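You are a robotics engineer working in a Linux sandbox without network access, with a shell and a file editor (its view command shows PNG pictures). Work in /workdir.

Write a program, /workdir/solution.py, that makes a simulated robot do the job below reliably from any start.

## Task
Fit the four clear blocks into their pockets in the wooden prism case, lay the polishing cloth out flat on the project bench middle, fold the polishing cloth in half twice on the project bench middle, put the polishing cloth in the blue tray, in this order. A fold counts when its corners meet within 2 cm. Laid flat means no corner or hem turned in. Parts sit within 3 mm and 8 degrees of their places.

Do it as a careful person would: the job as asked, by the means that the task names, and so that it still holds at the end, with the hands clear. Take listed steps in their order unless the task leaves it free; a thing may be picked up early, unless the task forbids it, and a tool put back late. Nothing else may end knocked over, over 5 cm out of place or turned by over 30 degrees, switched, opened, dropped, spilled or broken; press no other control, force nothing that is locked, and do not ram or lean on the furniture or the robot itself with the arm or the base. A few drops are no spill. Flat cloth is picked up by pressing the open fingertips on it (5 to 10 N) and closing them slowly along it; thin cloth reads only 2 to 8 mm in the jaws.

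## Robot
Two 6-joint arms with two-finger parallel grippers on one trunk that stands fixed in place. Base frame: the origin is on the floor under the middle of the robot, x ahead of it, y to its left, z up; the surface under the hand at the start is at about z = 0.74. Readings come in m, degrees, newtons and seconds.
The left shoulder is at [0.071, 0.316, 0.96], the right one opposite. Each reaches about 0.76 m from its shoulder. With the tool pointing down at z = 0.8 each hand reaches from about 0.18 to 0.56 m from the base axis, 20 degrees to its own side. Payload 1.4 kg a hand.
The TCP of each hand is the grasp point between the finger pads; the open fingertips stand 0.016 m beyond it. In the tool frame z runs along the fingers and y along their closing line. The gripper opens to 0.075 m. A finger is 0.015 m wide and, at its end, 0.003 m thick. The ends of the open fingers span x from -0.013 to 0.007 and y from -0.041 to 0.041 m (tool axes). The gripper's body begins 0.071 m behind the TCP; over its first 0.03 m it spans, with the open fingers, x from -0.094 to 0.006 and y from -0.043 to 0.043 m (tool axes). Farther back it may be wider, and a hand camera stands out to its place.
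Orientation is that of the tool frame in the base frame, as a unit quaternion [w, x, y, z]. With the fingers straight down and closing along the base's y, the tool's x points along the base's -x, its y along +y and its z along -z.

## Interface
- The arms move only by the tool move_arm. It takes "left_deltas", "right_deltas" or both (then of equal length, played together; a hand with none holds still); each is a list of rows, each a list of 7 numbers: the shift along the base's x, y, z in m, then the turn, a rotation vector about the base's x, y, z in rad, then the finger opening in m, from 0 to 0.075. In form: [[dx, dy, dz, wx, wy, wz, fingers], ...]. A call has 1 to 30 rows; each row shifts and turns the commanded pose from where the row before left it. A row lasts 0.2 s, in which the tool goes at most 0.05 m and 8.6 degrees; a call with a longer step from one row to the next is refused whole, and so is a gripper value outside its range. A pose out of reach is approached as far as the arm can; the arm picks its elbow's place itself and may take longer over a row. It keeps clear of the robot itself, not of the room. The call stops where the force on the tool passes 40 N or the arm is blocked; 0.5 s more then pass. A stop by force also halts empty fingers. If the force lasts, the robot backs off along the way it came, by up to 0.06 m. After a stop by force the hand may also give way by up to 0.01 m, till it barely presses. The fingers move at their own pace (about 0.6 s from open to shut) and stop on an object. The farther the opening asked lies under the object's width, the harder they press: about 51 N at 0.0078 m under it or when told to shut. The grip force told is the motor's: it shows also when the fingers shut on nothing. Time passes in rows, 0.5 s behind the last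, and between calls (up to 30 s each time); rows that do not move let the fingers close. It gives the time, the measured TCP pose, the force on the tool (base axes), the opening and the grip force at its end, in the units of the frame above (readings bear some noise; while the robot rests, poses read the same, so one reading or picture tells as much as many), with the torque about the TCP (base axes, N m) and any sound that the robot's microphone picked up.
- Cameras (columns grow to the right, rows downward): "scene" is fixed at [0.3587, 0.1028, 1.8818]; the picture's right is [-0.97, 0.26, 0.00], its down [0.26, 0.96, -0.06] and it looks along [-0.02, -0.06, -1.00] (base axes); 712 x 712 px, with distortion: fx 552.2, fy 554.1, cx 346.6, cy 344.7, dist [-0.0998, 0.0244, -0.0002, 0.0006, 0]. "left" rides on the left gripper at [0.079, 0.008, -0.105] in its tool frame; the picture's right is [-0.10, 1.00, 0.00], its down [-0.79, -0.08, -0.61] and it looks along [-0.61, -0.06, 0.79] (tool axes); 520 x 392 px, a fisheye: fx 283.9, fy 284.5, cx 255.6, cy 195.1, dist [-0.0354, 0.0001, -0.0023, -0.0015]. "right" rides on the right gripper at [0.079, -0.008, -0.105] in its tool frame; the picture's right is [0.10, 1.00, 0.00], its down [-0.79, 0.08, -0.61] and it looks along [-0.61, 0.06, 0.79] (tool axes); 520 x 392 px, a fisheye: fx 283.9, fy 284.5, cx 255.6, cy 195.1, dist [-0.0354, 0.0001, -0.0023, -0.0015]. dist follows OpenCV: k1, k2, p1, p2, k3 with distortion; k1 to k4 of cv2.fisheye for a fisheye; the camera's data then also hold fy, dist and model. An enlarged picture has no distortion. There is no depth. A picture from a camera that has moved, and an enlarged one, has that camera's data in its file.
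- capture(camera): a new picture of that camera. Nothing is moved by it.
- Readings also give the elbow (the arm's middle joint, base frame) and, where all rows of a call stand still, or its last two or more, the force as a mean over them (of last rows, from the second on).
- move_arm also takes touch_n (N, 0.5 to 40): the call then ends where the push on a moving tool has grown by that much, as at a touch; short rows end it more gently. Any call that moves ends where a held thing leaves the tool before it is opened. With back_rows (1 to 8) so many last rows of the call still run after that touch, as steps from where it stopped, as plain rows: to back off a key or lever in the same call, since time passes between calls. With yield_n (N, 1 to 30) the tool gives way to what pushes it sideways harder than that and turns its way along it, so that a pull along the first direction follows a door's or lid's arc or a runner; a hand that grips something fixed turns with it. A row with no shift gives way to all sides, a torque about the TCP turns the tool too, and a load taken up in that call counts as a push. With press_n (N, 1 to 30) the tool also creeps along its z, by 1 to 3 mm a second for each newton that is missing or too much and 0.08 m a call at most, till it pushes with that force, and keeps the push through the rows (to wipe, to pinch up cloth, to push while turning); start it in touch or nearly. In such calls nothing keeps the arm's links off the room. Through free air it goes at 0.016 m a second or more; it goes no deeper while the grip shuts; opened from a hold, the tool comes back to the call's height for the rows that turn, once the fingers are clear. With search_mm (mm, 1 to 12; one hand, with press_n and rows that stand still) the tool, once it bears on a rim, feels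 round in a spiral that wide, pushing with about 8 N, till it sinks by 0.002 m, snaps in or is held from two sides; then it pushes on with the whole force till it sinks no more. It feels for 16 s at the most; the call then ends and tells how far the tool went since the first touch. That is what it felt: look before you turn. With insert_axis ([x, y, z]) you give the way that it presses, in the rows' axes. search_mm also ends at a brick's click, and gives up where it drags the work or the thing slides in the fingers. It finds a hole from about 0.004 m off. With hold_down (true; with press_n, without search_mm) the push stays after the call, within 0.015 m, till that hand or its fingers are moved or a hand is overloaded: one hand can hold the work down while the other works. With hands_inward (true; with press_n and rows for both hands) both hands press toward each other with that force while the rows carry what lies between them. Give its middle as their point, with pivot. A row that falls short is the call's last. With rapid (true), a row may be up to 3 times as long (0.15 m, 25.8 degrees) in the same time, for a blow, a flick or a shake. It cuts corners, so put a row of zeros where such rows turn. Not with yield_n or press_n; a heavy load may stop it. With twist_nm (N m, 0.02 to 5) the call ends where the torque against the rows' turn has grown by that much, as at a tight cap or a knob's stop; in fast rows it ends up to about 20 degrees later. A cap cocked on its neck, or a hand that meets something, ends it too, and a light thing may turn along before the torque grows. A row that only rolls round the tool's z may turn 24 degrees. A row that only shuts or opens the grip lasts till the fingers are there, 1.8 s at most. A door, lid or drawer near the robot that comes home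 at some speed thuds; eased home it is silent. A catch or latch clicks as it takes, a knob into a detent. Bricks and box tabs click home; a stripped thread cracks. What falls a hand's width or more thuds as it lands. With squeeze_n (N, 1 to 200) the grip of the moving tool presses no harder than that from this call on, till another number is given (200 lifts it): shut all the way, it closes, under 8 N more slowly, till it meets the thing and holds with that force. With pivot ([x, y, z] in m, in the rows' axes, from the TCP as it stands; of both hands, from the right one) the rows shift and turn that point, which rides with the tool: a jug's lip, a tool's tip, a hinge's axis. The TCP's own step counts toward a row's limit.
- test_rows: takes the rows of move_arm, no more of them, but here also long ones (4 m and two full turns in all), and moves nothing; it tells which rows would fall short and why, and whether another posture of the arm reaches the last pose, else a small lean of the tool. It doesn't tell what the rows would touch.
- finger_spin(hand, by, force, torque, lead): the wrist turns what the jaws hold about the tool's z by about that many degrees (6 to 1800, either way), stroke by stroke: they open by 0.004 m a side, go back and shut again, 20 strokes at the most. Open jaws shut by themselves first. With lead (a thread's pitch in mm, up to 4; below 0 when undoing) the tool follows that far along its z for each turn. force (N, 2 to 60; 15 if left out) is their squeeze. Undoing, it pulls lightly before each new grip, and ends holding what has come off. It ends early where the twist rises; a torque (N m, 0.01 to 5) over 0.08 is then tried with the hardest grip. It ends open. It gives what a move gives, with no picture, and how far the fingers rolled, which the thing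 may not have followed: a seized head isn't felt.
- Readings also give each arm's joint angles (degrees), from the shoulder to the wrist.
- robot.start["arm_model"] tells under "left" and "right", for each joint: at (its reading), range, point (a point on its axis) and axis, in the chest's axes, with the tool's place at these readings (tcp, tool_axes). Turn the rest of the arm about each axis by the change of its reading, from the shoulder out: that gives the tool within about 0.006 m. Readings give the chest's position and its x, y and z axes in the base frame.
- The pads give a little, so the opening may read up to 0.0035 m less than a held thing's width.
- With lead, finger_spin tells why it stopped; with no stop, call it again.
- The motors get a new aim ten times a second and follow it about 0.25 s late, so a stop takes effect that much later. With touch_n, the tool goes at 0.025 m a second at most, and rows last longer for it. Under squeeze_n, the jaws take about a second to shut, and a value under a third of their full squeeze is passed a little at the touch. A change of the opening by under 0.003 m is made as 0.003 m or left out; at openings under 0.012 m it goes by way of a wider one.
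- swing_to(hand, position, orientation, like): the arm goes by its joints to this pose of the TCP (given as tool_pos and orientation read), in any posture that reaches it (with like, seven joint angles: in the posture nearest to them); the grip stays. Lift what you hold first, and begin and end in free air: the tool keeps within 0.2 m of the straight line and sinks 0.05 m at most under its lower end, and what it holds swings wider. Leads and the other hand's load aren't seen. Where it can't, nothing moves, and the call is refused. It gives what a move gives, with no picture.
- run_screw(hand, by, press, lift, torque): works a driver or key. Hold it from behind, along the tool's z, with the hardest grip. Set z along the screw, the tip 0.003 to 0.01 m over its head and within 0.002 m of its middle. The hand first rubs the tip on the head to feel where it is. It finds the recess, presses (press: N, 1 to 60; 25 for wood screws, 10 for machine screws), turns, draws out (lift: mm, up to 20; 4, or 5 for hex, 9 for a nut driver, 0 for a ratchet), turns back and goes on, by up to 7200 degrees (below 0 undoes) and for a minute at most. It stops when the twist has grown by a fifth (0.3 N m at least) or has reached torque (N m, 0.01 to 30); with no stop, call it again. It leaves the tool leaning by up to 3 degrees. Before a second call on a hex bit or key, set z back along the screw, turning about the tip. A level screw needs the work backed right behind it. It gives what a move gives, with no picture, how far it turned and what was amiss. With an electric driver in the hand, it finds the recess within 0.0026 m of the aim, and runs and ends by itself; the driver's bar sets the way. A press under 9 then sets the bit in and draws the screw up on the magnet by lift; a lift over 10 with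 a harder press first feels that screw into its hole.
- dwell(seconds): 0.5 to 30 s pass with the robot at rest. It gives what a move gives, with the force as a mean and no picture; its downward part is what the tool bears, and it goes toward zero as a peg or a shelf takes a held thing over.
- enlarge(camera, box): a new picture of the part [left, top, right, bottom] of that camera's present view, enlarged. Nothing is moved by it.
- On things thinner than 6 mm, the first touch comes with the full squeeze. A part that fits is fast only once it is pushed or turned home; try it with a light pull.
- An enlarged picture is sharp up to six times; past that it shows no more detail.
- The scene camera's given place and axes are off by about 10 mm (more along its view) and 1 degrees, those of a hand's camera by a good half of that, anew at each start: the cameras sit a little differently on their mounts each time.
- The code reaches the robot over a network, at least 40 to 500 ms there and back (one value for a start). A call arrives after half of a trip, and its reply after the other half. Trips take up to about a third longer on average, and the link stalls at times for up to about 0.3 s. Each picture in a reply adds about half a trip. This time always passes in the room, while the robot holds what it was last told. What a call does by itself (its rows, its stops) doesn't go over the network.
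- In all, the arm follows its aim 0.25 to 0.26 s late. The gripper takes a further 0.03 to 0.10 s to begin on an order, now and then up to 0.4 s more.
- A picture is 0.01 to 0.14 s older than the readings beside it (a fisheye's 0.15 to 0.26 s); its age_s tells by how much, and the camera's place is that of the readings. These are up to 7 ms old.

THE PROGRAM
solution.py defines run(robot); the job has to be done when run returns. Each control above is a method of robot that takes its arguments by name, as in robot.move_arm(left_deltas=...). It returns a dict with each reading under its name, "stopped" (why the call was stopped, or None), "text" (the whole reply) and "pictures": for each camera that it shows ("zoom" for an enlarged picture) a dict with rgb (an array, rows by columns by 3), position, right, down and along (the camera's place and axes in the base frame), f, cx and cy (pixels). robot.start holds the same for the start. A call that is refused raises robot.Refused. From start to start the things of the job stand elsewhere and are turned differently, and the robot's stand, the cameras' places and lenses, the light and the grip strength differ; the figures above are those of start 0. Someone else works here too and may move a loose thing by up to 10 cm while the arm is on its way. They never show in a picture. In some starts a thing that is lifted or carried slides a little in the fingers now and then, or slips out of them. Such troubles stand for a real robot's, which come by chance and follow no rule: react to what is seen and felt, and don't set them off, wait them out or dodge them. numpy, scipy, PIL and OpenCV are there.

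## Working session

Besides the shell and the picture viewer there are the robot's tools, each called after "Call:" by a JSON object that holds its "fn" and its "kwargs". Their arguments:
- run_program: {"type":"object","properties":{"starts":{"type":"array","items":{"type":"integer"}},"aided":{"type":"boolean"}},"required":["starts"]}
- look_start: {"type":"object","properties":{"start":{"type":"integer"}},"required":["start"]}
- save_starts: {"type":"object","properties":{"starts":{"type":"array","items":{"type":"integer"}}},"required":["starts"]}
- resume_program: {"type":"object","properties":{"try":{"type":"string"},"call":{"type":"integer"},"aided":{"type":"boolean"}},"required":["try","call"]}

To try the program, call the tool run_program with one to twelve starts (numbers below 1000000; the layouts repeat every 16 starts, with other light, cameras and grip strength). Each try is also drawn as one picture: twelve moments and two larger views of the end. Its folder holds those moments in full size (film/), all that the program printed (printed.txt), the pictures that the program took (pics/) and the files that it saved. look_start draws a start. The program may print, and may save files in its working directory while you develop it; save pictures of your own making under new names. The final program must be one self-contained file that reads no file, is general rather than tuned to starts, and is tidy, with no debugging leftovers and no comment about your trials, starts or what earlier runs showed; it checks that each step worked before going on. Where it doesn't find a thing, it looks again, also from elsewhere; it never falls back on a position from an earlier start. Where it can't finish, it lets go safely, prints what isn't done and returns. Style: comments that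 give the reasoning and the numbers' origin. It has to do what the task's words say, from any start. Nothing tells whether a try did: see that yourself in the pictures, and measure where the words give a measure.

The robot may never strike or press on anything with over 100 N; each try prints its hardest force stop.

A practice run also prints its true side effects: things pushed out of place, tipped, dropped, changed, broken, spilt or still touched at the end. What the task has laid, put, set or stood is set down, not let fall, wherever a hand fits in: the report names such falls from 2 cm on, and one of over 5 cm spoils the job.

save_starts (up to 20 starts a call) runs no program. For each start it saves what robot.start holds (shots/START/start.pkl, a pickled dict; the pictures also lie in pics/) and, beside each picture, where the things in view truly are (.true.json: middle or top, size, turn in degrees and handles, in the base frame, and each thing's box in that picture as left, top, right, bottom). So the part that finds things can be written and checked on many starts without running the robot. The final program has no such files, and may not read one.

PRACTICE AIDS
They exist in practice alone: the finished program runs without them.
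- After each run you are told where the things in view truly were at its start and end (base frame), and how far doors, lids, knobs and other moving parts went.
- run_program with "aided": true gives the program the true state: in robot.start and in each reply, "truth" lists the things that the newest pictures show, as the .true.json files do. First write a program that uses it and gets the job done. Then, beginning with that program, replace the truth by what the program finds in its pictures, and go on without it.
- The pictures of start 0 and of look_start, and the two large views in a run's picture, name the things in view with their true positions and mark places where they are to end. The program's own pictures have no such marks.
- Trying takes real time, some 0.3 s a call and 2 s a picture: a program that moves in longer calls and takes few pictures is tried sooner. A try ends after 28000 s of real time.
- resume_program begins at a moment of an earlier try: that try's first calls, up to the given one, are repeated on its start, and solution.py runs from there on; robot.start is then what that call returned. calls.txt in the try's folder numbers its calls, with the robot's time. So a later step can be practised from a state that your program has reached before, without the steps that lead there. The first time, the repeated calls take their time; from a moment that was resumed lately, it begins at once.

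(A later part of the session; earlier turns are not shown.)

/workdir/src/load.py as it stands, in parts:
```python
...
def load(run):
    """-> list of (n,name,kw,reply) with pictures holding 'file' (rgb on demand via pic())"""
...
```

```bash
cd /workdir; cat src/j_cloth.py src/k_clothhands.py
```

```text
# ---------------------------------------------------------------------------
# Seeing the cloth
# ---------------------------------------------------------------------------

SIDE = 0.345

Tip = namedtuple("Tip", "place inward clean")      # clean: from 0 to 1, how like a corner of the cloth it is


def redness(rgb):
    return np.log((rgb[..., 0] + 8) / (rgb[..., 1] + 8))


def line_through(points):
    """The line that fits the points: their middle, its direction from first to last, and how far they stray."""
    middle = points.mean(0)
    _, spreads, axes = np.linalg.svd(points - middle, full_matrices=False)
    return middle, axes[0] * np.sign(axes[0] @ (points[-1] - points[0])), spreads[1] / math.sqrt(len(points))


class Lie:
    """How the cloth lies, by its outline seen from above."""

    def __init__(self, view, low, high, z=BENCH_Z + 0.002):
        self.plan = plan = Plan(view, low, high, 0.001, z)
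        cue = redness(cv2.GaussianBlur(plan.rgb, (0, 0), 0.8))
        # The cloth's redness is about 0.6 over the bench's, the board's 0.2, the sheen of a fold's 0.35.
        light = plan.rgb.sum(-1)
        mask = plan.seen & (cue > 0.3 + np.percentile(cue[plan.seen & (light > np.percentile(light[plan.seen], 80))], 30))
        core = blobs_in(ndimage.binary_opening(mask, iterations=5), 0.003, plan.step)
        if not core:
            raise Trouble("the cloth can't be seen")
        self.mask = ndimage.binary_fill_holes(ndimage.binary_dilation(core[0], iterations=15, mask=ndimage.binary_opening(mask)))
        contour = max(cv2.findContours(self.mask.astype(np.uint8), cv2.RETR_EXTERNAL, cv2.CHAIN_APPROX_NONE)[0], key=len)
        if cv2.contourArea(contour, oriented=True) < 0:
            contour = np.ascontiguousarray(contour[::-1])
        self.rim = plan.place(contour[:, 0])        # anticlockwise
        self.vertices = plan.place(cv2.approxPolyDP(contour, 5, True)[:, 0])
        self.share = self.mask.sum() * plan.step ** 2 / SIDE ** 2
        self.middle = plan.xy[self.mask].mean(0)
        self.depths = cv2.distanceTransform(self.mask.astype(np.uint8), cv2.DIST_L2, 5) * plan.step

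    def depth(self, points):
        """How far points lie inside the outline; 0 outside."""
        return sample(self.depths, (np.asarray(points)[..., :2] - self.plan.low) / self.plan.step)

    def rim_from(self, point):
        return np.roll(self.rim, -np.linalg.norm(self.rim - point, axis=1).argmin(), 0)

    def tips(self):
        """The pointed places of the outline. At a corner of the cloth two straight hems meet squarely."""
        tips = []
        for point in self.vertices:
            rim = self.rim_from(point)
            (a, onward, stray_a), (b, back, stray_b) = line_through(rim[6:55]), line_through(rim[-6:-55:-1])
            angle = (heading(back) - heading(onward)) % (2 * math.pi)
            if 0 < angle < 145 * DEG:
                meeting = a + onward * cross2(b - a, back) / cross2(onward, back)
                blunt = np.linalg.norm(rim - meeting, axis=1).min()
                clean = math.exp(-((angle - 90 * DEG) / (12 * DEG)) ** 2 - ((stray_a + stray_b) / 0.003) ** 2 - (blunt / 0.007) ** 2)
                tips.append(Tip(meeting if blunt < 0.005 else point, unit(onward + back), clean))
        return tips

    def bulge(self, a, b):
        """How far the shorter stretch of the outline between two of its points strays from a straight line."""
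        rim = self.rim_from(a)
        end = np.linalg.norm(rim - b, axis=1).argmin()
        return min(np.abs(cross2(part - a, unit(b - a))).max() for part in (rim[:end + 1], rim[end:]))


# ---------------------------------------------------------------------------
# Handling cloth. Moves are given for the fingertips; the hands lean as their reach demands.
# ---------------------------------------------------------------------------

FINGERTIP = vec(0.004, 0, TIP)
PINCH_SPAN = 0.04       # a narrower pinch often fails to raise a pleat in this cloth
PINCH_FORCE = 8.0


def fingertip(T):
    return apply(T, FINGERTIP)


def tip_pose(tip, facing, lean):
    R = tool_axes(facing, lean)
    return pose(R, tip - R @ FINGERTIP)


def stance_of(T):
    """(facing, lean) of a tool whose closing line is level."""
    facing = heading(T[:3, 1]) - math.pi / 2
    return vec(wrap(facing), math.atan2(T[:3, 2] @ along(facing), -T[2, 2]))


class ClothHands:
    def __init__(self, place):
        self.place, self.rig, self.room = place, place.rig, place.room
        self.facing_play = 30 * DEG

    def strain(self, hand, tip, stance, facing, other):
        """How awkward a stance is where `facing` is wanted; from 50 on it can't be taken.
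        `other` is the bulk of the other arm."""
        T = tip_pose(tip, *stance)
        q = hand.joints(T)
        margins = vec((spare(q) - 2 * DEG) / (12 * DEG), self_clearance(q) / 0.02,
                      (self.room.body_clearance(hand, T) - 0.005) / 0.02 if tip[2] < BENCH_Z + 0.2 else 1,
                      1 if other is None else (space_between(hand.bulk(T), other) - 0.015) / 0.04)
        return ((wrap(stance[0] - facing) / self.facing_play) ** 2 + ((stance[1] - 10 * DEG) / (40 * DEG)) ** 2
                + 3 * (np.maximum(0, 1 - margins) ** 2).sum() + 50 * (margins.min() < 0))

    def best_stance(self, hand, tip, facing, near=None, other=None):
        """(strain, stance) for the fingertips at a point; the search starts from the stance `near`."""
        def best_of(stances):
            return min((self.strain(hand, tip, stance, facing, other), *stance) for stance in stances)

        best = (math.inf,) if near is None else best_of([near])
        if best[0] > 50:
            best = min(best, best_of(itertools.product(facing + vec(-50, -25, 0, 25, 50) * DEG, np.arange(-16, 90, 11) * DEG)))
        for step in vec(8, 4, 2) * DEG:
            while (nearby := best_of(best[1:] + step * np.array([[1, 0], [-1, 0], [0, 1], [0, -1]])))[0] < best[0]:
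                best = nearby
        return best[0], vec(*best[1:])

    def poses_for(self, goals, near=None):
        """The summed strain and the tool poses for {hand: (fingertip, facing)}, with the arms clear of each other."""
        stances, strains = {hand: near and stance_of(near[hand]) for hand in goals}, {}
        bulks = {}
        for hand in list(goals) * len(goals):
            other = next((bulk for owner, bulk in bulks.items() if owner is not hand), None)
            strains[hand], stances[hand] = self.best_stance(hand, *goals[hand], stances[hand], other)
            bulks[hand] = hand.bulk(tip_pose(goals[hand][0], *stances[hand]))
            if len(bulks) == 2 and space_between(*bulks.values()) > 0.055:
                break
        return sum(strains.values()), {hand: tip_pose(goals[hand][0], *stances[hand]) for hand in goals}

    def lead(self, *stations, speed=0.12, **options):
        """Leads hands together through stations, each {hand: (fingertip, facing)}. Says whether they got there."""
        hands = list(stations[0])
        poses, ways = {hand: hand.aim for hand in hands}, {hand: [] for hand in hands}
        last = np.array([[*fingertip(hand.aim), stance_of(hand.aim)[0]] for hand in hands])
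        for station in stations:
            goal = np.array([[*station[hand][0], station[hand][1]] for hand in hands])
            goal[:, 3] = last[:, 3] + wrap(goal[:, 3] - last[:, 3])
            pieces = int(np.linalg.norm((goal - last)[:, :3], axis=1).max() / 0.06) + 1
            for marks in np.linspace(last, goal, pieces + 1)[1:]:
                strain, onward = self.poses_for({hand: (mark[:3], mark[3]) for hand, mark in zip(hands, marks)}, poses)
                if strain > 50:
                    log('  strained', marks.ravel(), [stance_of(T) / DEG for T in onward.values()])
                rows = max(rows_needed(poses[hand], onward[hand], speed) for hand in hands)
                for hand in hands:
                    ways[hand] += line(poses[hand], onward[hand], rows=rows)
                poses = onward
            last = goal
        stopped = self.rig.play({hand: eased(hand.aim, way) for hand, way in ways.items()}, **options)
        if stopped:
            log('  STOP', stopped, [l for l in self.rig.robot.last['text'].split('\n') if 'row' in l])
        return not stopped

    def grip_for(self, hand, lie, point, facing, margin):
        """(strain, pose) of the pinch nearest to a point that has both fingertips `margin` inside the outline."""
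        spots = at_height(box_points((-0.05, -0.05, 0), (0.05, 0.05, 0), (51, 51, 1))[:, :2] + point[:2], BENCH_Z)
        tip, stance = spots[np.argmin(np.linalg.norm(spots[:, :2] - point[:2], axis=1) + (lie.depth(spots) < 0.015))], None
        for _ in range(2):
            strain, stance = self.best_stance(hand, tip, facing, stance)
            across = along(stance[0] + math.pi / 2) * (PINCH_SPAN / 2 + 0.0015)
            depths = np.minimum(lie.depth(spots + across), lie.depth(spots - across))
            tip = spots[np.argmin(np.linalg.norm(spots[:, :2] - point[:2], axis=1) + 20 * np.maximum(0, margin - depths))]
        T = tip_pose(tip, *stance)
        return strain + 50 * (self.room.clearance(apply(raised(T, 0.004), finger_points(PINCH_SPAN)), bench=False) < 0.003), T

    def holds(self, hand):
        """Shut on nothing the jaws read 0; one pleat of this cloth reads 1.6 mm."""
        return 0.0007 < hand.opening < 0.012

    def hover(self, poses, span=PINCH_SPAN):
        """Takes hands through free air to just over their pinches."""
        goals = {hand: (fingertip(T) + 0.085 * EZ, stance_of(T)[0]) for hand, T in poses.items()}
        ways = {hand: free_way(self.room, hand, hand.aim, T) for hand, T in self.poses_for(goals, poses)[1].items()}
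        if self.rig.play(ways, {hand: span for hand in ways}):
            log('  STOP hover', [l for l in self.rig.robot.last['text'].split('\n') if 'row' in l])

    def pinch(self, poses, force=PINCH_FORCE):
        """Presses the open fingertips on the cloth and shuts them slowly; says whether they all hold it."""
        rig, poses = self.rig, dict(poses)
        rig.play({hand: eased(hand.aim, line(hand.aim, raised(T, 0.012), rows=4)) for hand, T in poses.items()})
        ways = {}
        for hand, T in poses.items():
            poses[hand] = T = shifted(T, -np.clip(gap(hand.aim, hand.at)[:3], -0.004, 0.004) * vec(1, 1, 0))
            ways[hand] = line(hand.aim, T, rows=2) + line(T, hand.pressing(T, force), rows=3)
        stopped = rig.play({hand: way + way[-1:] * 9 for hand, way in ways.items()}, {hand: hand.grip * np.r_[np.ones(6), np.linspace(1, 0, 8)] for hand in ways})
        if stopped:
            log('  STOP pinch', stopped)
            rig.play({hand: way[-1:] * 4 for hand, way in ways.items()}, {hand: np.linspace(hand.opening, 0, 4) for hand in ways})
        for hand, T in poses.items():
            log('  ', rig.robot.n, hand.side, 'shut', (gap(T, hand.at) * S6).round(1), 'F', hand.force, hand.opening, (stance_of(T) / DEG).round())
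        rig.play({hand: line(hand.aim, T, rows=2) + [raised(T, 0.012)] for hand, T in poses.items()})
        log('   up', [hand.opening for hand in poses])
        return all(map(self.holds, poses))

    def stretch(self, span, facing):
        """Moves the hands apart till the cloth between them is taut, which shows as their lag behind
        their aims (about 2 N at 6 mm each). Gives the distance of the fingertips with that pull eased."""
        left, right = self.rig.hands
        apart = along(facing + math.pi / 2)
        while True:
            distance = (fingertip(left.at) - fingertip(right.at)) @ apart
            lag = (fingertip(left.aim) - fingertip(right.aim)) @ apart - distance
            log('   stretch', round(distance, 3), round(lag * 1e3, 1), left.opening, right.opening)
            if lag > 0.012 or distance > 1.45 * SIDE or not (self.holds(left) and self.holds(right)):
                return distance - 0.25 * lag
            step = 0.009 + max(0, span - distance) / 2
            if not self.lead({hand: (fingertip(hand.aim) + apart * hand.sign * step, facing) for hand in (left, right)}, speed=0.08):
                return distance

    def let_go(self, *hands, rise=0.07):
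        self.rig.play({hand: [hand.aim] * 4 for hand in hands}, {hand: np.linspace(0.016, PINCH_SPAN, 4) for hand in hands})
        self.lead({hand: (fingertip(hand.aim) + rise * EZ, stance_of(hand.aim)[0]) for hand in hands})
```

```bash
cd /workdir; cat src/h_setup.py src/e_room.py; cat src/dev.py src/cx.py src/cm.py src/hm.py; cat both.sh mk.sh build.sh
```

```text
# ---------------------------------------------------------------------------
# Getting to know the place
# ---------------------------------------------------------------------------

CASE = CaseShape()
THING_NAMES = {CASE: "case", TRAY: "tray", BOARD: "board"}


def blobs_in(mask, least, step):
    """The mask's separate parts of at least this area (m2), the largest first."""
    labels, count = ndimage.label(mask)
    areas = np.bincount(labels.ravel())[1:] * step ** 2
    return [labels == i + 1 for i in np.argsort(-areas) if areas[i] >= least]


def hull_of(points):
    """The anticlockwise convex outline of level points, without its finest corners."""
    hull = cv2.convexHull(np.asarray(points[:, :2], np.float32))
    return cv2.approxPolyDP(hull, 0.002, True)[:, 0].astype(float)


class Place:
    """The robot at its bench: travel through free air, and what the scene camera tells."""

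    def __init__(self, rig):
        self.rig = rig
        front, left = find_bench_corner(rig.scene)
        self.room = Room(front, left - 0.04)        # before calibration the wall may be 4 cm nearer

    def travel(self, hand, T, grip=None):
        """Takes a hand to T through free air; says whether it got there."""
        way = free_way(self.room, hand, hand.aim, T)
        return self.rig.play({hand: way}, None if grip is None else {hand: grip}) is None

    def park(self, board_in_view=False):
        """Takes both hands to their resting poses, the right one first if the left is to turn inward."""
        goals = {hand: resting_pose(hand, board_in_view and hand is self.rig.left) for hand in self.rig.hands[::-1]}
        for attempt in range(3):
            ways = {hand: free_way(self.room, hand, hand.aim, T) for hand, T in goals.items()
                    if np.linalg.norm(gap(hand.aim, T)[:3]) > 0.03}
            if attempt or board_in_view:
                for hand, way in ways.items():
                    self.rig.play({hand: way})
            elif ways:
                self.rig.play(ways)

    def bench_map(self, view, z=BENCH_Z + 0.02):
        """The bench within the arms' reach, as a map, with its log colours less the bare bench's."""
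        room = self.room
        plan = Plan(view, (room.front - 0.04, room.left - 1.2), (room.front + 0.66, room.left), 0.002, z)
        logs = np.log(cv2.GaussianBlur(plan.rgb, (0, 0), 1) + 8)
        plan.logs = logs - np.median(logs[plan.seen & (plan.xy[..., 0] > room.front + 0.03)], 0)
        return plan

    def find(self, shape, view=None):
        """The case, tray or board by the scene camera: its pose and an enlarged view, or None."""
        view, room = view or self.rig.look(), self.room
        yaws = np.arange(0, {CASE: 360, TRAY: 90, BOARD: 180}[shape], 6) * DEG
        roughs = search_for(view, shape, (room.front - 0.08, room.left - 1.25), (room.front + 0.66, room.left + 0.04), yaws)
        T = max((fit_shape(shape, rough, [view], (0.01, 0.006, 0.004), LEVEL) for rough in roughs[:3]), key=lambda fit: fit[1])[0]
        zoom = self.rig.look(None, ball(T[:3, 3], shape.radius + 0.025))
        T, share = sight(zoom, shape, T, 0.02)
        log('find', THING_NAMES[shape], T[:3, 3], yaw_of(T) / DEG, share)
        return (T, zoom) if share > 0.4 else None

    def enter(self, shape, T):
        """Notes where the case, tray or board stands."""
        T = level_pose(*T[:2, 3], BENCH_Z, yaw_of(T))
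        self.room.things[THING_NAMES[shape]] = (CASE.box if shape is CASE else shape, T)
        return T

    def pose_of(self, shape):
        return self.room.things[THING_NAMES[shape]][1]

    def study(self, shape, visits):
        """Sightings of a thing for the calibration; `visits` lists (hand, how many views, from how far).
        They are taken again if the thing was moved meanwhile."""
        found = self.find(shape) or self.find(shape)
        for _ in range(3):
            if not found:
                break
            T, view = found
            sightings = [(None, view, shape, inverse(view.T) @ T)]
            T = self.enter(shape, T)
            for hand, count, distances in visits:
                poses = viewpoints_round(self.room, hand, T[:3, 3], distances)
                for outlook in spread_out(hand, poses, count) if poses else []:
                    self.travel(hand, outlook)
                    view = self.rig.look(hand)
                    seen, share = sight(view, shape, T, 0.06)
                    if share > 0.6:
                        sightings.append((hand, view, shape, inverse(view.T) @ seen))
                self.park()
            found = self.find(shape)
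            if found and np.linalg.norm((found[0] - T)[:2, 3]) < 0.003:
                return sightings
        raise Trouble(f"the {THING_NAMES[shape]} can't be made out")

    def get_ready(self):
        rig, sightings = self.rig, []
        self.park()
        for shape, visits in ((TRAY, [(rig.right, 6, (0.3, 0.38)), (rig.left, 3, (0.32, 0.42))]),
                              (CASE, [(rig.left, 7, (0.24, 0.3))])):
            sightings += self.study(shape, visits)
            things = {shape: self.pose_of(shape) for _, _, shape, _ in sightings}
            errors = calibrate(rig, things, sightings)
            log('calibrated', len(sightings), (errors * 1e3).round(1))
            for thing, T in things.items():
                self.enter(thing, T)
            self.room.front, self.room.left = find_bench_corner(rig.look())

    def survey(self):
        """With the arms out of the way, notes all that stands on the bench. Gives the bench's map."""
        self.park(board_in_view=True)
        view, things = self.rig.look(), self.room.things
        for shape, name in THING_NAMES.items():
            if name in things and fit_shape(shape, things[name][1], [view], (0.003,), LEVEL * 1e-4)[1] > 0.55:
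                continue        # it is where it was
            found = self.find(shape, view)
            if found:
                self.enter(shape, found[0])
        plan = self.bench_map(view)
        red, green, blue = plan.logs.transpose(2, 0, 1)
        plan.taken = plan.covered(apply(self.pose_of(TRAY), at_height(widened(TRAY.outline, 0.006), 0)))
        case = plan.covered(apply(self.pose_of(CASE), at_height(widened(CASE.box.outline, 0.006), 0)))
        # The cloth is far redder than the bench, and the shirt beside the wall far bluer.
        for name, mask, height in (("cloth", red - green > 0.33, 0.075), ("shirt", blue - red > 0.55, 0.09)):
            things.pop(name, None)
            for blob in blobs_in(ndimage.binary_opening(mask & ~plan.taken & ~case, iterations=2), 0.002, plan.step)[:1]:
                outline = hull_of(plan.xy[blob])
                things[name] = Prism(outline - outline.mean(0), 0, height), level_pose(*outline.mean(0), BENCH_Z, 0)
                plan.taken |= ndimage.binary_dilation(plan.covered(outline), iterations=5)
        return plan


# ---------------------------------------------------------------------------
# Keeping clear of the room
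# ---------------------------------------------------------------------------

class Room:
    """The bench, the wall at its left end, and what stands on the bench, as prisms by name."""

    def __init__(self, front, left):
        self.front, self.left = front, left
        self.things = {}

    def clearance(self, points, ignore=(), bench=True):
        """How far the nearest of the points stays from all that (3 cm counts as far)."""
        least = min(0.03, self.left - 0.01 - points[:, 1].max(), points[:, 2].min() - BENCH_Z if bench else 1)
        low, high = points.min(0) - 0.03, points.max(0) + 0.03
        for name, (prism, T) in self.things.items():
            if name not in ignore and np.all(np.abs(T[:2, 3] - (low + high)[:2] / 2) < (high - low)[:2] / 2 + prism.radius):
                least = min(least, prism.distance(apply(inverse(T), points)).min())
        return least

    def within(self, name, point):
        """How far a point lies inside a thing's outline, seen from above (below 0: outside)."""
        if name not in self.things:
            return -1.0
        prism, T = self.things[name]
        return -outside_by(prism.outline, apply(inverse(T), point))

    def body_clearance(self, hand, T):
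        """The same for the hand's body and camera, and for the wrist, which is 9 cm thick."""
        frames = link_frames(hand.joints(T))
        wrist = np.array([apply(frames[2], JOINT_POINTS[3]), apply(frames[3], JOINT_POINTS[4])]) * vec(1, hand.sign, 1)
        return self.clearance(np.r_[apply(T, HAND_BODY), wrist + 0.045 * EY, wrist - 0.045 * EZ])

    def in_free_air(self, T):
        """Whether the whole hand is a hand's width over the bench, and off the wall."""
        points = apply(T, np.concatenate([HAND_BODY] + fingers_at(OPEN)))
        return points[:, 2].min() > BENCH_Z + 0.095 and points[:, 1].max() < self.left - 0.04


def resting_pose(hand, inward=False):
    """Close to the trunk, where the arm hides nothing in the bench's middle and is out of the other's
    way. Turned inward, the left arm uncovers the board too."""
    side = -hand.sign if inward else hand.sign
    return pose(tool_axes(side * (75 if side < 0 else 55) * DEG), (0.13, hand.shoulder[1] + side * 0.21, 0.98))


def free_way(room, hand, A, B):
    """A way through free air from A to B: direct if that is clear, else by way of a high pose
    in front of the shoulder."""
    for stops in ([B], [pose(tool_axes(-20 * DEG), hand.shoulder + vec(0.28, -0.08, 0)), B]):
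        way = []
        for T in stops:
            way += sweep(hand, way[-1] if way else A, T)
        lowest = min(apply(T, HAND_BODY)[:, 2].min() for T in (A, B))
        farthest = max(apply(T, HAND_BODY)[:, 1].max() for T in (A, B))
        points = np.concatenate([apply(T, HAND_BODY) for T in way])
        if (points[:, 2].min() > min(lowest - 0.01, BENCH_Z + 0.095)
                and points[:, 1].max() < max(farthest + 0.003, room.left - 0.04)):
            break
    return eased(A, way)


def viewpoints_round(room, hand, target, distances):
    """Tool poses in free air from which the hand's camera sees the target."""
    poses = []
    for facing in heading(target - hand.shoulder) + np.arange(-100, 101, 25) * DEG:
        for lean in vec(-35, -15, 5, 25) * DEG:
            for roll in vec(-15, 0, 15) * DEG:
                for distance in distances:
                    T = viewpoint(hand, target, distance, tool_axes(facing, lean) @ turn(EX * roll))
                    if room.in_free_air(T) and hand.reaches(T, margin=5 * DEG):
                        poses.append(T)
    return poses

# ---- development only
import pickle as _pk, time as _tm
class Rec:
    """wraps the robot; logs all replies"""
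    def __init__(s, robot):
        s.r=robot; s.start=robot.start; s.Refused=robot.Refused; s.n=0; s.f=open('log.pkl','wb'); s.truth={}
        s.keep('start',{},robot.start); s.t0=_tm.time()
    def keep(s,name,kw,r):
        for t in r.get('truth',[]): s.truth[t['name']]=t
        d={k:v for k,v in r.items() if k!='pictures'}
        d['pictures']={c:{a:b for a,b in p.items() if a!='rgb'} for c,p in r.get('pictures',{}).items()}
        _pk.dump((s.n,name,kw,d),s.f); s.f.flush()
    def note(s,_n,**kw):
        _pk.dump((s.n,'note:'+_n,kw,{}),s.f); s.f.flush()
    def __getattr__(s,name):
        f=getattr(s.r,name)
        def g(**kw):
            r=f(**kw); s.n+=1; s.last=r; s.keep(name,kw,r); return r
        return g
np.set_printoptions(precision=4,suppress=True,linewidth=170)
_LOG=[None]
def log(*a):
    if _LOG[0] is None: _LOG[0]=open('log.txt','w')
    print(*a,file=_LOG[0]); _LOG[0].flush()
S6=vec(1e3,1e3,1e3,57.3,57.3,57.3)
def szoom(rig,c,half):
    u=rig.scene.project(vec(*c)); k=half*rig.scene.f[0]/np.linalg.norm(rig.scene.T[:3,3]-vec(*c))
    return rig.robot.enlarge(camera='scene',box=[int(v) for v in np.clip(np.r_[u-k,u+k],0,711)])
def quick(robot):
    """Rig and Place with a stored calibration (or a new one); also after a resume. -> robot,rig,place,start number"""
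    resumed='scene' not in robot.start.get('pictures',{}) or robot.start.get('t',0)>0
    class Shim:
        def __getattr__(s,n): return getattr(robot,n)
    shim=Shim()
    if resumed:
        st=dict(robot.dwell(seconds=0.5)); st['pictures']={c:robot.capture(camera=c)['pictures'][c] for c in ('scene','left','right')}; shim.start=st
    rb=Rec(shim); rig=Rig(rb)
    if resumed:
        for h in rig.hands:
            h.grip=0.0 if h.opening<0.008 else h.opening
            rig.reset_command(h)
    place=Place(rig); key=tuple(np.round(rb.start['pictures']['scene']['position'],3).tolist())
    if key in CALS:
        s,hands,scene,corner=CALS[key]
        for h,c in zip(rig.hands,hands):
            q=h.joints(h.aim); h.base,h.offsets,h.mount=[np.array(a) for a in c]; h.aim=h.pose_at(q)
        rig.scene.T=np.array(scene)
        place.room.front,place.room.left=corner or find_bench_corner(rig.look())
    else:
        s=None; place.get_ready()
    rb.note('cal',hands=[(h.base,h.offsets,h.mount) for h in rig.hands],scene=rig.scene.T,front=place.room.front,left=place.room.left)
    return rb,rig,place,s
def cloth_look(place,tag):
    rig=place.rig; place.park(); view=rig.look(); plan=place.bench_map(view)
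    blob=blobs_in(ndimage.binary_opening(plan.logs[...,0]-plan.logs[...,1]>0.33,iterations=3),0.002,plan.step)[0]
    pts=plan.xy[blob]; low,high=pts.min(0)-0.05,pts.max(0)+0.05
    zoom=rig.look(None,at_height(np.r_[pts[::20]+0.04,pts[::20]-0.04,pts[::20]+[0.04,-0.04],pts[::20]-[0.04,-0.04]],BENCH_Z)); lie=Lie(zoom,low,high)
    t=rig.robot.truth['polishing cloth']; C=np.array(t['own_corners'])
    rig.robot.note('lie',tag=tag,low=low,high=high)
    log(rig.robot.n,tag,'open',t['lies_open'],'share',round(lie.share,2),'top',t['top_z'],'corners',C.ravel(),'sides',np.linalg.norm(C-np.roll(C,1,0),axis=1),'diag',np.linalg.norm(C[:2]-C[2:],axis=1))
    return lie,C
def rect_of(lie):
    """middle, direction of the long side, long, short"""
    c,(w,h),ang=cv2.minAreaRect(lie.rim.astype(np.float32)); ang*=DEG
    if h>w: w,h,ang=h,w,ang+math.pi/2
    return vec(*c,BENCH_Z),ang,w,h
# cloth montage: python3 cm.py run starts... -> rows of the 'lie' views as maps (x up, y left) with true corners
from rp import *
def lie_image(v,low,high,C=None,G=None,size=0.56,step=0.0012):
    c=(low+high)/2; plan=Plan(v,c-size/2,c+size/2,step,BENCH_Z+0.002); im=np.ascontiguousarray((plan.rgb*plan.seen[...,None]).astype(np.uint8).transpose(1,0,2)[::-1,::-1])
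    def px(p): u=(np.asarray(p[:2])-plan.low)/step; return (int(im.shape[1]-1-u[1]),int(im.shape[0]-1-u[0]))
    for i,p in enumerate(C if C is not None else []): cv2.circle(im,px(p),7,(0,255,0),1); cv2.putText(im,str(i),(px(p)[0]+8,px(p)[1]),0,.45,(0,120,0))
    for T in G or []:
        p=apply(T,vec(.003,0,TIP)); cv2.line(im,px(p+T[:3,1]*.015),px(p-T[:3,1]*.015),(0,0,255),2)
    return im
def lies_of(run):
    L,cal,rig,V,tr=replay_cal(run); out=[]
    for n,name,kw,r in L:
        if name=='note:lie': v=V[n]; out.append([v,kw['low'],kw['high'],np.array(v.truth['polishing cloth']['own_corners']) if 'polishing cloth' in v.truth else None,[],kw['tag']+f' #{n}'])
        if name=='note:pair' and out: out[-1][4]=out[-1][4]+list(kw['G'])
    return out
if __name__=='__main__':
    run=sys.argv[1]; ims=[]; labels=[]; rows=[]
    skip=int(os.environ.get('SKIP',0)); size=int(os.environ.get('SIZE',380))
    for s in sys.argv[2:]: rows.append([(lie_image(*o[:5]),f's{s} {o[5]}') for o in lies_of(f'/workdir/runs/{run}_start{s}')][skip:])
    cols=min(int(os.environ.get('COLS',5)),max(map(len,rows)))
    for r in rows:
        r=r+[(np.zeros((9,9,3),np.uint8),'')]*(-len(r)%cols if not os.environ.get('PACK') else 0); ims+=[a for a,b in r]; labels+=[b for a,b in r]
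    tile(ims,cols,size,'/workdir/v/a.png',labels)
# hand-camera montage: python3 hm.py runfolder [camera] ; env CROP=l,t,r,b K=scale COLS FIRST LAST
import sys,os,cv2; from load import *
L=load('/workdir/runs/'+sys.argv[1]); cams=sys.argv[2:] or ['left','right']; ims=[]
l,t,r,b=map(int,os.environ.get('CROP','160,70,360,230').split(',')); k=float(os.environ.get('K',2)); cols=int(os.environ.get('COLS',3))
for n,cam,p,last,tr in shots(L):
    if cam in cams and int(os.environ.get('FIRST',0))<=n<=int(os.environ.get('LAST',9999)):
        im=cv2.resize(pic(p)['rgb'][t:b,l:r],None,fx=k,fy=k,interpolation=cv2.INTER_CUBIC); cv2.putText(im,f'{n} {cam} {last[cam+"_opening"]}',(4,14),0,.5,(0,255,0)); ims.append(im)
ims+=[ims[0]*0]*(-len(ims)%cols); Image.fromarray(np.vstack([np.hstack(ims[i:i+cols]) for i in range(0,len(ims),cols)])).save('/workdir/v/b.png')
#!/bin/bash
# both.sh run start : lies on top, hand views below -> v/b.png
cd /workdir/src; COLS=${HC:-4} K=${K:-1} CROP=${CROP:-90,0,430,250} python3 hm.py $1_start$2; SIZE=${SIZE:-450} python3 cm.py $1 $2; python3 -c "
from PIL import Image; import numpy as np
a,b=[np.array(Image.open('../v/'+f)) for f in ('a.png','b.png')]; w=max(a.shape[1],b.shape[1])
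Image.fromarray(np.vstack([np.pad(x,((0,0),(0,w-x.shape[1]),(0,0))) for x in (a,b)])).save('../v/b.png')"
#!/bin/bash
# mk.sh eN 'python line' : builds solution.py from cx.py + eNb.py + the line
cd /workdir; (cat src/cx.py src/$1b.py; echo "$2") > src/$1.py; ./build.sh $1; python3 -c "import ast;ast.parse(open('solution.py').read())"; date
#!/bin/bash
# build.sh eN : library + dev + experiment
cd /workdir; cat src/[a-z]_*.py src/dev.py src/cals.py src/$1.py > solution.py; python3 -m py_compile solution.py && python3 -m pyflakes solution.py 2>/dev/null | head
```

```bash
cd /workdir; cat src/e17b.py; echo ------; cat src/e15b.py; echo -----; cat src/e18b.py; echo ----; cat src/e9.py; echo; tail -3 src/e17.py; tail -3 src/e15.py
```

```text
def line_station(ch,mid,ang,span,facings):
    """hands on a line with heading ang (from right to left)"""
    return {h:(mid+along(ang)*h.sign*span/2,ang+f) for h,f in facings.items()}
def middle_fold(place,ch,c,ang,width,length,to,to_ang,way,jaw,margin=0.010):
    rig=place.rig; L,R=rig.hands; span=width-2*margin; ch.facing_play=8*DEG
    opts=[]
    for fl in (0,math.pi):
        F={R:0.0,L:fl}; st,G=ch.poses_for(line_station(ch,c,ang,span,F))
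        st2=ch.poses_for(line_station(ch,to+along(to_ang+way*math.pi/2)*length/4,to_ang,span,F))[0]; opts.append((st+st2,fl,F,G))
    log('strain',[(round(o[0],1),o[1]) for o in opts]); st,fl,F,G=min(opts,key=lambda o:o[0]); rig.robot.note('pair',G=list(G.values()))
    ch.hover(G,jaw); ch.pinch(G,9)
    ch.facing_play=20*DEG; d=along(to_ang+way*math.pi/2); hang=length/2-jaw/2; end=to+d*(length/4-jaw/2+0.005)
    def S(p,z,a=to_ang): return line_station(ch,p+EZ*z,a,span,F)
    span+=STRETCH
    ch.lead(S(c,hang+0.02,ang),S(end-d*PATH[0][0],hang+PATH[0][1])); log('hang',L.opening,R.opening); rig.look(L); rig.look(R)
    def tr(): log('   ',fingertip(R.at),np.array(rig.robot.truth['polishing cloth']['own_corners']).ravel())
    tr()
    for x,z in PATH[1:]: ch.lead(S(end-d*x,hang+z),speed=0.12); rig.look(R); tr()
    ch.lead(S(end-d*0.02,0.02),S(end,0.007),speed=0.12); rig.look(R); tr()
    ch.let_go(L,R)
def run(robot):
    robot,rig,place,s=quick(robot); L,R=rig.hands; room=place.room; ch=ClothHands(place)
    try:
        if FIRST:
            lie,C=cloth_look(place,'flat'); c,ang,w,h=rect_of(lie); a=wrap(ang,math.pi/2)+math.pi/2
            middle_fold(place,ch,c,a,0.345,0.345,vec(0.46,0.09,BENCH_Z),25*DEG,1,0.04)
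        lie,C=cloth_look(place,'fold1'); c,ang,w,h=rect_of(lie); a=wrap(ang,math.pi)+math.pi/2; log('rect',c,a/DEG,w,h)
        middle_fold(place,ch,c,a,0.172,0.345,vec(0.40,0.07,BENCH_Z),90*DEG,WAY,JAW,0.012)
        lie,C=cloth_look(place,'fold2')
    except Exception:
        import traceback; log(traceback.format_exc())
    log('end',robot.n,_tm.time()-robot.t0)
------
def line_station(ch,mid,ang,span,facings):
    """hands on a line with heading ang (from right to left)"""
    return {h:(mid+along(ang)*h.sign*span/2,ang+f) for h,f in facings.items()}
def middle_fold(place,ch,c,ang,width,length,to,to_ang,way,jaw,margin=0.010):
    rig=place.rig; L,R=rig.hands; span=width-2*margin; ch.facing_play=8*DEG
    opts=[]
    for fl in (0,math.pi):
        F={R:0.0,L:fl}; st,G=ch.poses_for(line_station(ch,c,ang,span,F))
        st2=ch.poses_for(line_station(ch,to+along(to_ang+way*math.pi/2)*length/4,to_ang,span,F))[0]; opts.append((st+st2,fl,F,G))
    log('strain',[(round(o[0],1),o[1]) for o in opts]); st,fl,F,G=min(opts,key=lambda o:o[0]); rig.robot.note('pair',G=list(G.values()))
    ch.hover(G,jaw); ch.pinch(G,9)
    ch.facing_play=20*DEG; d=along(to_ang+way*math.pi/2); hang=length/2-jaw/2; end=to+d*(length/4-jaw/2+0.005)
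    def S(p,z,a=to_ang): return line_station(ch,p+EZ*z,a,span,F)
    ch.lead(S(c,hang+0.02,ang),S(end-d*(hang*1.25+0.06),hang+0.035)); log('hang',L.opening,R.opening); rig.look(L); rig.look(R)
    ch.lead(S(end-d*hang*1.25,hang-0.003),S(end-d*0.02,0.02),S(end,0.007),speed=0.12); rig.look(L); rig.look(R)
    ch.let_go(L,R)
def run(robot):
    robot,rig,place,s=quick(robot); L,R=rig.hands; room=place.room; ch=ClothHands(place)
    try:
        if FIRST:
            lie,C=cloth_look(place,'flat'); c,ang,w,h=rect_of(lie); a=wrap(ang,math.pi/2)+math.pi/2
            middle_fold(place,ch,c,a,0.345,0.345,vec(0.46,0.09,BENCH_Z),25*DEG,1,0.04)
        lie,C=cloth_look(place,'fold1'); c,ang,w,h=rect_of(lie); a=wrap(ang,math.pi)+math.pi/2; log('rect',c,a/DEG,w,h)
        middle_fold(place,ch,c,a,0.172,0.345,vec(0.40,0.07,BENCH_Z),90*DEG,WAY,JAW,0.012)
        lie,C=cloth_look(place,'fold2')
    except Exception:
        import traceback; log(traceback.format_exc())
    log('end',robot.n,_tm.time()-robot.t0)
-----
def zfold(place,ch,lie,jaw,depth,to,to_ang):
    rig=place.rig; L,R=rig.hands; c,ang,w,h=rect_of(lie); ang=wrap(ang,math.pi); u=along(ang); v=along(ang+math.pi/2); P={}
    for hand in (L,R):
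        d=(-u+v*hand.sign)[:2]; tip=lie.rim[np.argmax(lie.rim@d)]; P[hand]=vec(*tip,BENCH_Z)+unit(u-v*hand.sign)*depth
    ch.facing_play=6*DEG
    st,G=ch.poses_for({hand:(P[hand],ang-hand.sign*45*DEG) for hand in (L,R)}); log('strain',st,[P[hand] for hand in (L,R)]); rig.robot.note('pair',G=list(G.values()))
    ch.hover(G,jaw); ok=ch.pinch(G,8); rig.look(L); rig.look(R); ch.facing_play=15*DEG
    if not ok: return
    span=np.linalg.norm(P[L]-P[R]); mid=(P[L]+P[R])/2
    def S(p,z,a=to_ang): return {hand:(p+along(a+math.pi/2)*hand.sign*span/2+EZ*z,a-hand.sign*45*DEG) for hand in (L,R)}
    def tr(): rig.look(R); log('   ',fingertip(R.at),R.opening,L.opening,np.array(rig.robot.truth['polishing cloth']['own_corners']).ravel())
    d=along(to_ang); ch.lead(S(mid+u*0.05,0.12,ang),S(to+d*0.06,0.28),S(to-d*0.04,0.355),speed=0.15); tr()
    ch.lead(S(to+d*0.01,0.32),S(to+d*0.25,0.125),speed=0.12); tr()
    low,high=to[:2]-0.13,to[:2]+0.13; zoom=rig.look(None,ball(to,0.16)); lie=Lie(zoom,low,high); rig.robot.note('lie',tag='half',low=low,high=high)
    v=along(to_ang+math.pi/2); Q={}
    for hand in (L,R):
        tip=lie.rim[np.argmax(lie.rim@(-d+v*hand.sign)[:2])]; Q[hand]=vec(*tip,BENCH_Z)+unit(d-v*hand.sign)*depth; log('tip',tip)
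    end=(Q[L]+Q[R])/2; a=heading(Q[L]-Q[R])-math.pi/2; d=along(a); log('end',end,a/DEG,np.linalg.norm(Q[L]-Q[R]),span)
    ch.lead(S(end+d*0.15,0.125,a),S(end+d*0.07,0.08,a),S(end+d*0.02,0.03,a),S(end,0.012,a),speed=0.1); tr(); rig.look(L)
    log([(gap(hand.aim,hand.at)*S6).round(1) for hand in (L,R)],[stance_of(hand.at)/DEG for hand in (L,R)])
    ch.let_go(L,R)
def run(robot):
    robot,rig,place,s=quick(robot); L,R=rig.hands; room=place.room; ch=ClothHands(place)
    try:
        place.enter(TRAY,level_pose(0.4591,-0.2401,0,-6.6*DEG))
        lie,C=cloth_look(place,'fold1'); zfold(place,ch,lie,*ARGS)
        lie,C=cloth_look(place,'fold2')
    except Exception:
        import traceback; log(traceback.format_exc())
    log('end',robot.n,_tm.time()-robot.t0)
----
def cloth_look(place,tag):
    rig=place.rig; place.park(); view=rig.look(); plan=place.bench_map(view)
    blob=blobs_in(ndimage.binary_opening(plan.logs[...,0]-plan.logs[...,1]>0.33,iterations=3),0.002,plan.step)[0]
    pts=plan.xy[blob]; low,high=pts.min(0)-0.05,pts.max(0)+0.05
    zoom=rig.look(None,at_height(np.r_[pts[::20]+0.04,pts[::20]-0.04,pts[::20]+[0.04,-0.04],pts[::20]-[0.04,-0.04]],BENCH_Z)); lie=Lie(zoom,low,high)
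    t=rig.robot.truth['polishing cloth']; C=np.array(t['own_corners'])
    rig.robot.note('lie',tag=tag,low=low,high=high)
    log(rig.robot.n,tag,'open',t['lies_open'],'share',round(lie.share,2),'top',t['top_z'],'corners',C.ravel(),'sides',np.linalg.norm(C-np.roll(C,1,0),axis=1))
    log('     tips',[(t.place.round(3).tolist(),round(t.clean,2)) for t in lie.tips() if t.clean>0.05])
    return lie,C
def spread_round(place,ch,lie,yc,margin,away_ok):
    rig=place.rig; L,R=rig.hands; room=place.room; opts=[]
    for a,b in itertools.permutations(lie.tips(),2):
        d=b.place-a.place; D=np.linalg.norm(d)
        if 0.17<D<0.41 and d[1]>0.05:
            opts.append((a.clean+b.clean+3*min(D,SIDE)/SIDE+1.5*(lie.share>0.35)*math.exp(-((D-SIDE)/0.06)**2-(lie.bulge(a.place,b.place)/0.03)**2),a,b))
    best=(-1e9,)
    for score,a,b in sorted(opts,key=lambda o:-o[0]):
        if score<best[0]: break
        f=heading(b.place-a.place)-math.pi/2
        G={h:ch.grip_for(h,lie,t.place,f,margin if t.clean>0.3 else 0.01) for h,t in ((R,a),(L,b))}
        score-=0.15*sum(g[0] for g in G.values())
        if score>best[0]: best=(score,a,b,f,{h:g[1] for h,g in G.items()})
    score,a,b,f,G=best
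    log(' pair',score,a,b); rig.robot.note('pair',G=list(G.values()))
    if score<-2: raise Trouble('no pair')
    for h,T in G.items():
        if not ch.pinch(h,T):
            log(' missed'); ch.let_go(*[k for k in (R,L) if k is h or ch.holds(k)]); return
    span=np.linalg.norm(fingertip(L.aim)-fingertip(R.aim))
    away=away_ok and lie.share>0.65 and (lie.middle-a.place)@along(f)[:2]<0
    near=max(0.255,room.front+0.035)
    def at(x,z,span): return {h:(vec(x,yc+h.sign*span/2,BENCH_Z+z),0.0) for h in (L,R)}
    def go(*marks,**kw): return ch.lead({h:[m[h] for m in marks] for h in (L,R)},**kw)
    x0=near-0.03 if away else near+SIDE-0.02
    go({h:(fingertip(h.aim)+0.08*EZ+(along(f)*(-0.04 if away else 0)),f) for h in (L,R)},at(0.36,0.39,span-0.02),speed=0.15)
    span=ch.stretch(span,0.0)
    go(at(x0,0.37,span))
    if away: go(at(x0,0.35,span),at(x0+0.05,0.315,span),at(near+SIDE-0.035,0.02,span),at(near+SIDE-0.015,0.004,span))
    else: go(at(x0,0.35,span),at(x0-0.05,0.315,span),at(near+0.01,0.025,span),at(near-0.005,0.004,span))
    log(rig.robot.n,' laid',away,span,[gap(h.aim,h.at)[:3]*1e3 for h in (L,R)])
    ch.let_go(L,R)
def square_of(lie):
    (c,(w,h),ang)=cv2.minAreaRect(lie.rim.astype(np.float32)); ang=ang*DEG
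    yaw=wrap(ang,math.pi/2)
    if abs(wrap(ang-yaw,math.pi))>0.5: w,h=h,w
    return vec(*c,BENCH_Z),yaw,w,h
def run(robot):
    robot,rig,place,s=quick(robot); L,R=rig.hands; room=place.room; ch=ClothHands(place)
    k=[0,1,2,3,9,10].index(s); margin=[0.006,0.01,0.014][k%3]; away_ok=k not in (1,5); log('start',s,margin,away_ok)
    try:
        place.survey(); room.things.pop('cloth',None)
        tray=place.pose_of(TRAY); yc=apply(tray,TRAY.corners)[:,1].max()+0.015+SIDE/2
        yc=max(yc,room.left-0.59-0.045); log('yc',yc)
        for rnd in range(6):
            lie,C=cloth_look(place,f'r{rnd}')
            if robot.truth['polishing cloth']['lies_open']>0.93: break
            spread_round(place,ch,lie,yc+0.03*(lie.share<0.35),margin,away_ok)
        else: raise Trouble('not flat')
        # first fold
        c,yaw,w,h=square_of(lie); log('square',c,yaw/DEG,w,h); u,v=along(yaw),along(yaw+math.pi/2)
        G={hd:ch.grip_for(hd,lie,c+u*w/2+v*hd.sign*h/2,yaw,margin) for hd in (R,L)}; robot.note('pair',G=[g[1] for g in G.values()])
        for hd,(st,T) in G.items(): log('pinch',st,ch.pinch(hd,T))
        paths={}
        for hd,(st,T) in G.items():
            p=fingertip(T); r=(p-c)@u; base=p-u*r
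            paths[hd]=[(base+u*r*a+EZ*z,yaw) for a,z in ((0.85,0.05),(0.4,0.11),(-0.2,0.12),(-0.8,0.06),(-1,0.025),(-1,0.007))]
        ch.lead(paths,0.1); ch.let_go(L,R)
        lie,C=cloth_look(place,'fold1')
        c,yaw,w,h=square_of(lie); log('strip',c,yaw/DEG,w,h); u,v=along(yaw),along(yaw+math.pi/2)
        f=yaw-math.pi/2 if k%2==0 else yaw
        st,T=ch.grip_for(L,lie,c+v*h/2,f,margin); robot.note('pair',G=[T]); log('pinch',st,ch.pinch(L,T))
        p=fingertip(T); r=(p-c)@v; base=p-v*r
        ch.lead({L:[(base+v*r*a+EZ*z,f) for a,z in ((0.85,0.05),(0.4,0.11),(-0.2,0.12),(-0.8,0.06),(-1,0.025),(-1,0.009))]},0.1); ch.let_go(L)
        lie,C=cloth_look(place,'fold2')
    except Exception:
        import traceback; log(traceback.format_exc())
    log('end',robot.n,robot.last.get('t'),_tm.time()-robot.t0)

        import traceback; log(traceback.format_exc())
    log('end',robot.n,_tm.time()-robot.t0)
FIRST,WAY,JAW,STRETCH,PATH=0,1,0.052,0.006,[(0.30,0.02),(0.24,-0.02),(0.17,-0.035),(0.09,-0.08)]
        import traceback; log(traceback.format_exc())
    log('end',robot.n,_tm.time()-robot.t0)
FIRST,WAY,JAW=0,1,0.052
```

```bash
cd /workdir; ls runs; cat runs/022_start0/log.txt; cat runs/023_start0/log.txt; ./both.sh 022 0; python3 -c "
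import json;d=json.load(open('shots/0/pics/000_scene.true.json')) if __import__('os').path.exists('shots/0/pics/000_scene.true.json') else None
print(json.dumps(d)[:3000])"
```

```text
002_start0
003_start1
003_start14
003_start3
004_start2
005_start1
005_start10
005_start5
006_start0
006_start1
006_start10
006_start12
006_start3
006_start5
006_start7
006_start9
007_start0
007_start9
008_start1
008_start10
008_start12
008_start5
009_start0
009_start12
009_start2
009_start3
009_start7
009_start9
010_start0
011_start0
011_start1
011_start2
011_start3
011_start7
011_start9
012_start0
012_start1
012_start10
012_start2
012_start3
012_start9
013_start0
014_start0
015_start0
016_start0
017_start0
018_start0
019_start0
020_start0
021_start0
022_start0
023_start0
024_start0
4 fold1 open 0.5 share 0.52 top 0.756 corners [ 0.647  0.081  0.741  0.642  0.085  0.741  0.324 -0.062  0.741  0.329 -0.072  0.743] sides [0.3529 0.0064 0.3503 0.0114] diag [0.3532 0.3502]
rect [0.4611 0.0816 0.74  ] 115.27345657348633 0.35645249485969543 0.17930546402931213
strain [(np.float64(5.8), 0), (np.float64(1.2), 3.141592653589793)]
   8 right shut [ 1.4  0.7  3.1  0.4 -0.2 -0.3] F [-0.16 -0.36 12.17] 0.008 [115.  28.]
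   8 left shut [ 0.5  0.6 -0.8  0.3 -0.1  0.5] F [-0.53  0.64 11.48] 0.0064 [-65.  35.]
   up [0.0028, 0.002]
hang 0.002 0.0027
20 fold2 open 0.26 share 0.27 top 0.757 corners [ 0.491 -0.012  0.747  0.49  -0.006  0.746  0.486 -0.008  0.746  0.465 -0.025  0.741] sides [0.0297 0.0062 0.0045 0.0275] diag [0.0065 0.0318]
end 20 177.77576637268066
4 fold1 open 0.5 share 0.52 top 0.756 corners [ 0.647  0.081  0.741  0.642  0.085  0.741  0.324 -0.062  0.741  0.329 -0.072  0.743] sides [0.3529 0.0064 0.3503 0.0114] diag [0.3532 0.3502]
rect [0.4611 0.0816 0.74  ] 115.27345657348633 0.35645249485969543 0.17930546402931213
strain [(np.float64(5.8), 0), (np.float64(1.2), 3.141592653589793)]
   8 right shut [-1.9 -0.   1.3 -0.5  0.3 -0.2] F [ 0.11 -0.08 12.02] 0.0028 [115.  28.]
   8 left shut [-1.7  2.4 -2.3  0.9  0.5  0.6] F [-0.45  0.97 12.29] 0.0021 [-65.  35.]
   up [0.0028, 0.0021]
hang 0.0021 0.0028
    [0.6276 0.0026 0.9019] [ 0.653 -0.012  0.757  0.651  0.008  0.751  0.65   0.001  0.752  0.627 -0.021  0.768]
    [ 0.5749 -0.0018  0.8678] [ 0.639 -0.019  0.741  0.641  0.     0.741  0.629 -0.007  0.751  0.572 -0.016  0.741]
    [ 0.5038 -0.0047  0.8498] [ 0.588 -0.015  0.75   0.59   0.     0.747  0.575 -0.003  0.753  0.555 -0.028  0.741]
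    [ 0.4257 -0.0001  0.8067] [ 0.549 -0.006  0.752  0.552  0.007  0.748  0.538  0.003  0.753  0.518 -0.021  0.741]
    [ 0.3387 -0.0012  0.7509] [ 0.489 -0.003  0.749  0.491  0.006  0.747  0.489 -0.001  0.747  0.47  -0.019  0.741]
25 fold2 open 0.25 share 0.26 top 0.761 corners [ 0.489 -0.004  0.748  0.491  0.005  0.747  0.489 -0.001  0.747  0.47  -0.019  0.741] sides [0.0252 0.0093 0.0063 0.0269] diag [0.0032 0.0324]
end 25 255.99852633476257
{"time_s": 0.0, "things": [{"name": "wooden prism case", "centre": [0.608, 0.378, 0.75], "size": [0.176, 0.146, 0.021], "yaw": 172.0, "tilt": 0, "foot_top_z": [0.74, 0.761], "box": [214, 497, 310, 584]}, {"name": "triangular prism", "centre": [0.346, 0.395, 0.765], "size": [0.052, 0.045, 0.026], "yaw": -70.0, "tilt": 0, "foot_top_z": [0.752, 0.778], "box": [379, 498, 405, 523]}, {"name": "half-round block", "centre": [0.266, 0.523, 0.754], "size": [0.056, 0.028, 0.026], "yaw": -86.0, "tilt": 90, "foot_top_z": [0.74, 0.768], "box": [431, 547, 452, 577]}, {"name": "oblong block", "centre": [0.436, 0.367, 0.765], "size": [0.056, 0.028, 0.026], "yaw": -126.0, "tilt": 0, "foot_top_z": [0.752, 0.778], "box": [330, 498, 353, 531]}, {"name": "round block", "centre": [0.458, 0.475, 0.759], "size": [0.038, 0.038, 0.026], "yaw": -96.0, "tilt": 24, "foot_top_z": [0.739, 0.78], "box": [335, 557, 356, 580]}, {"name": "polishing cloth", "centre": [0.446, 0.063, 0.764], "corners": [[0.478, -0.09, 0.741], [0.492, 0.179, 0.745], [0.423, 0.174, 0.756], [0.435, -0.082, 0.741]], "top_z": 0.815, "own_corners": [[0.435, 0.18, 0.741], [0.477, 0.101, 0.741], [0.435, -0.082, 0.741], [0.411, 0.116, 0.776]], "lies_open": 0.17, "box": [263, 299, 323, 432]}, {"name": "cloth tray", "top": [0.451, -0.242, 0.744], "size": [0.254, 0.254], "yaw": -96.0}, {"name": "prism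 board", "centre": [0.369, 0.438, 0.746], "size": [0.18, 0.145, 0.012], "yaw": -90.0, "tilt": 0, "foot_top_z": [0.74, 0.752], "box": [337, 484, 429, 589]}, {"name": "blue tray", "centre": [0.451, -0.242, 0.752], "size": [0.26, 0.26, 0.025], "yaw": -96.0, "tilt": 0, "foot_top_z": [0.74, 0.765], "box": [187, 161, 324, 301]}]}
```

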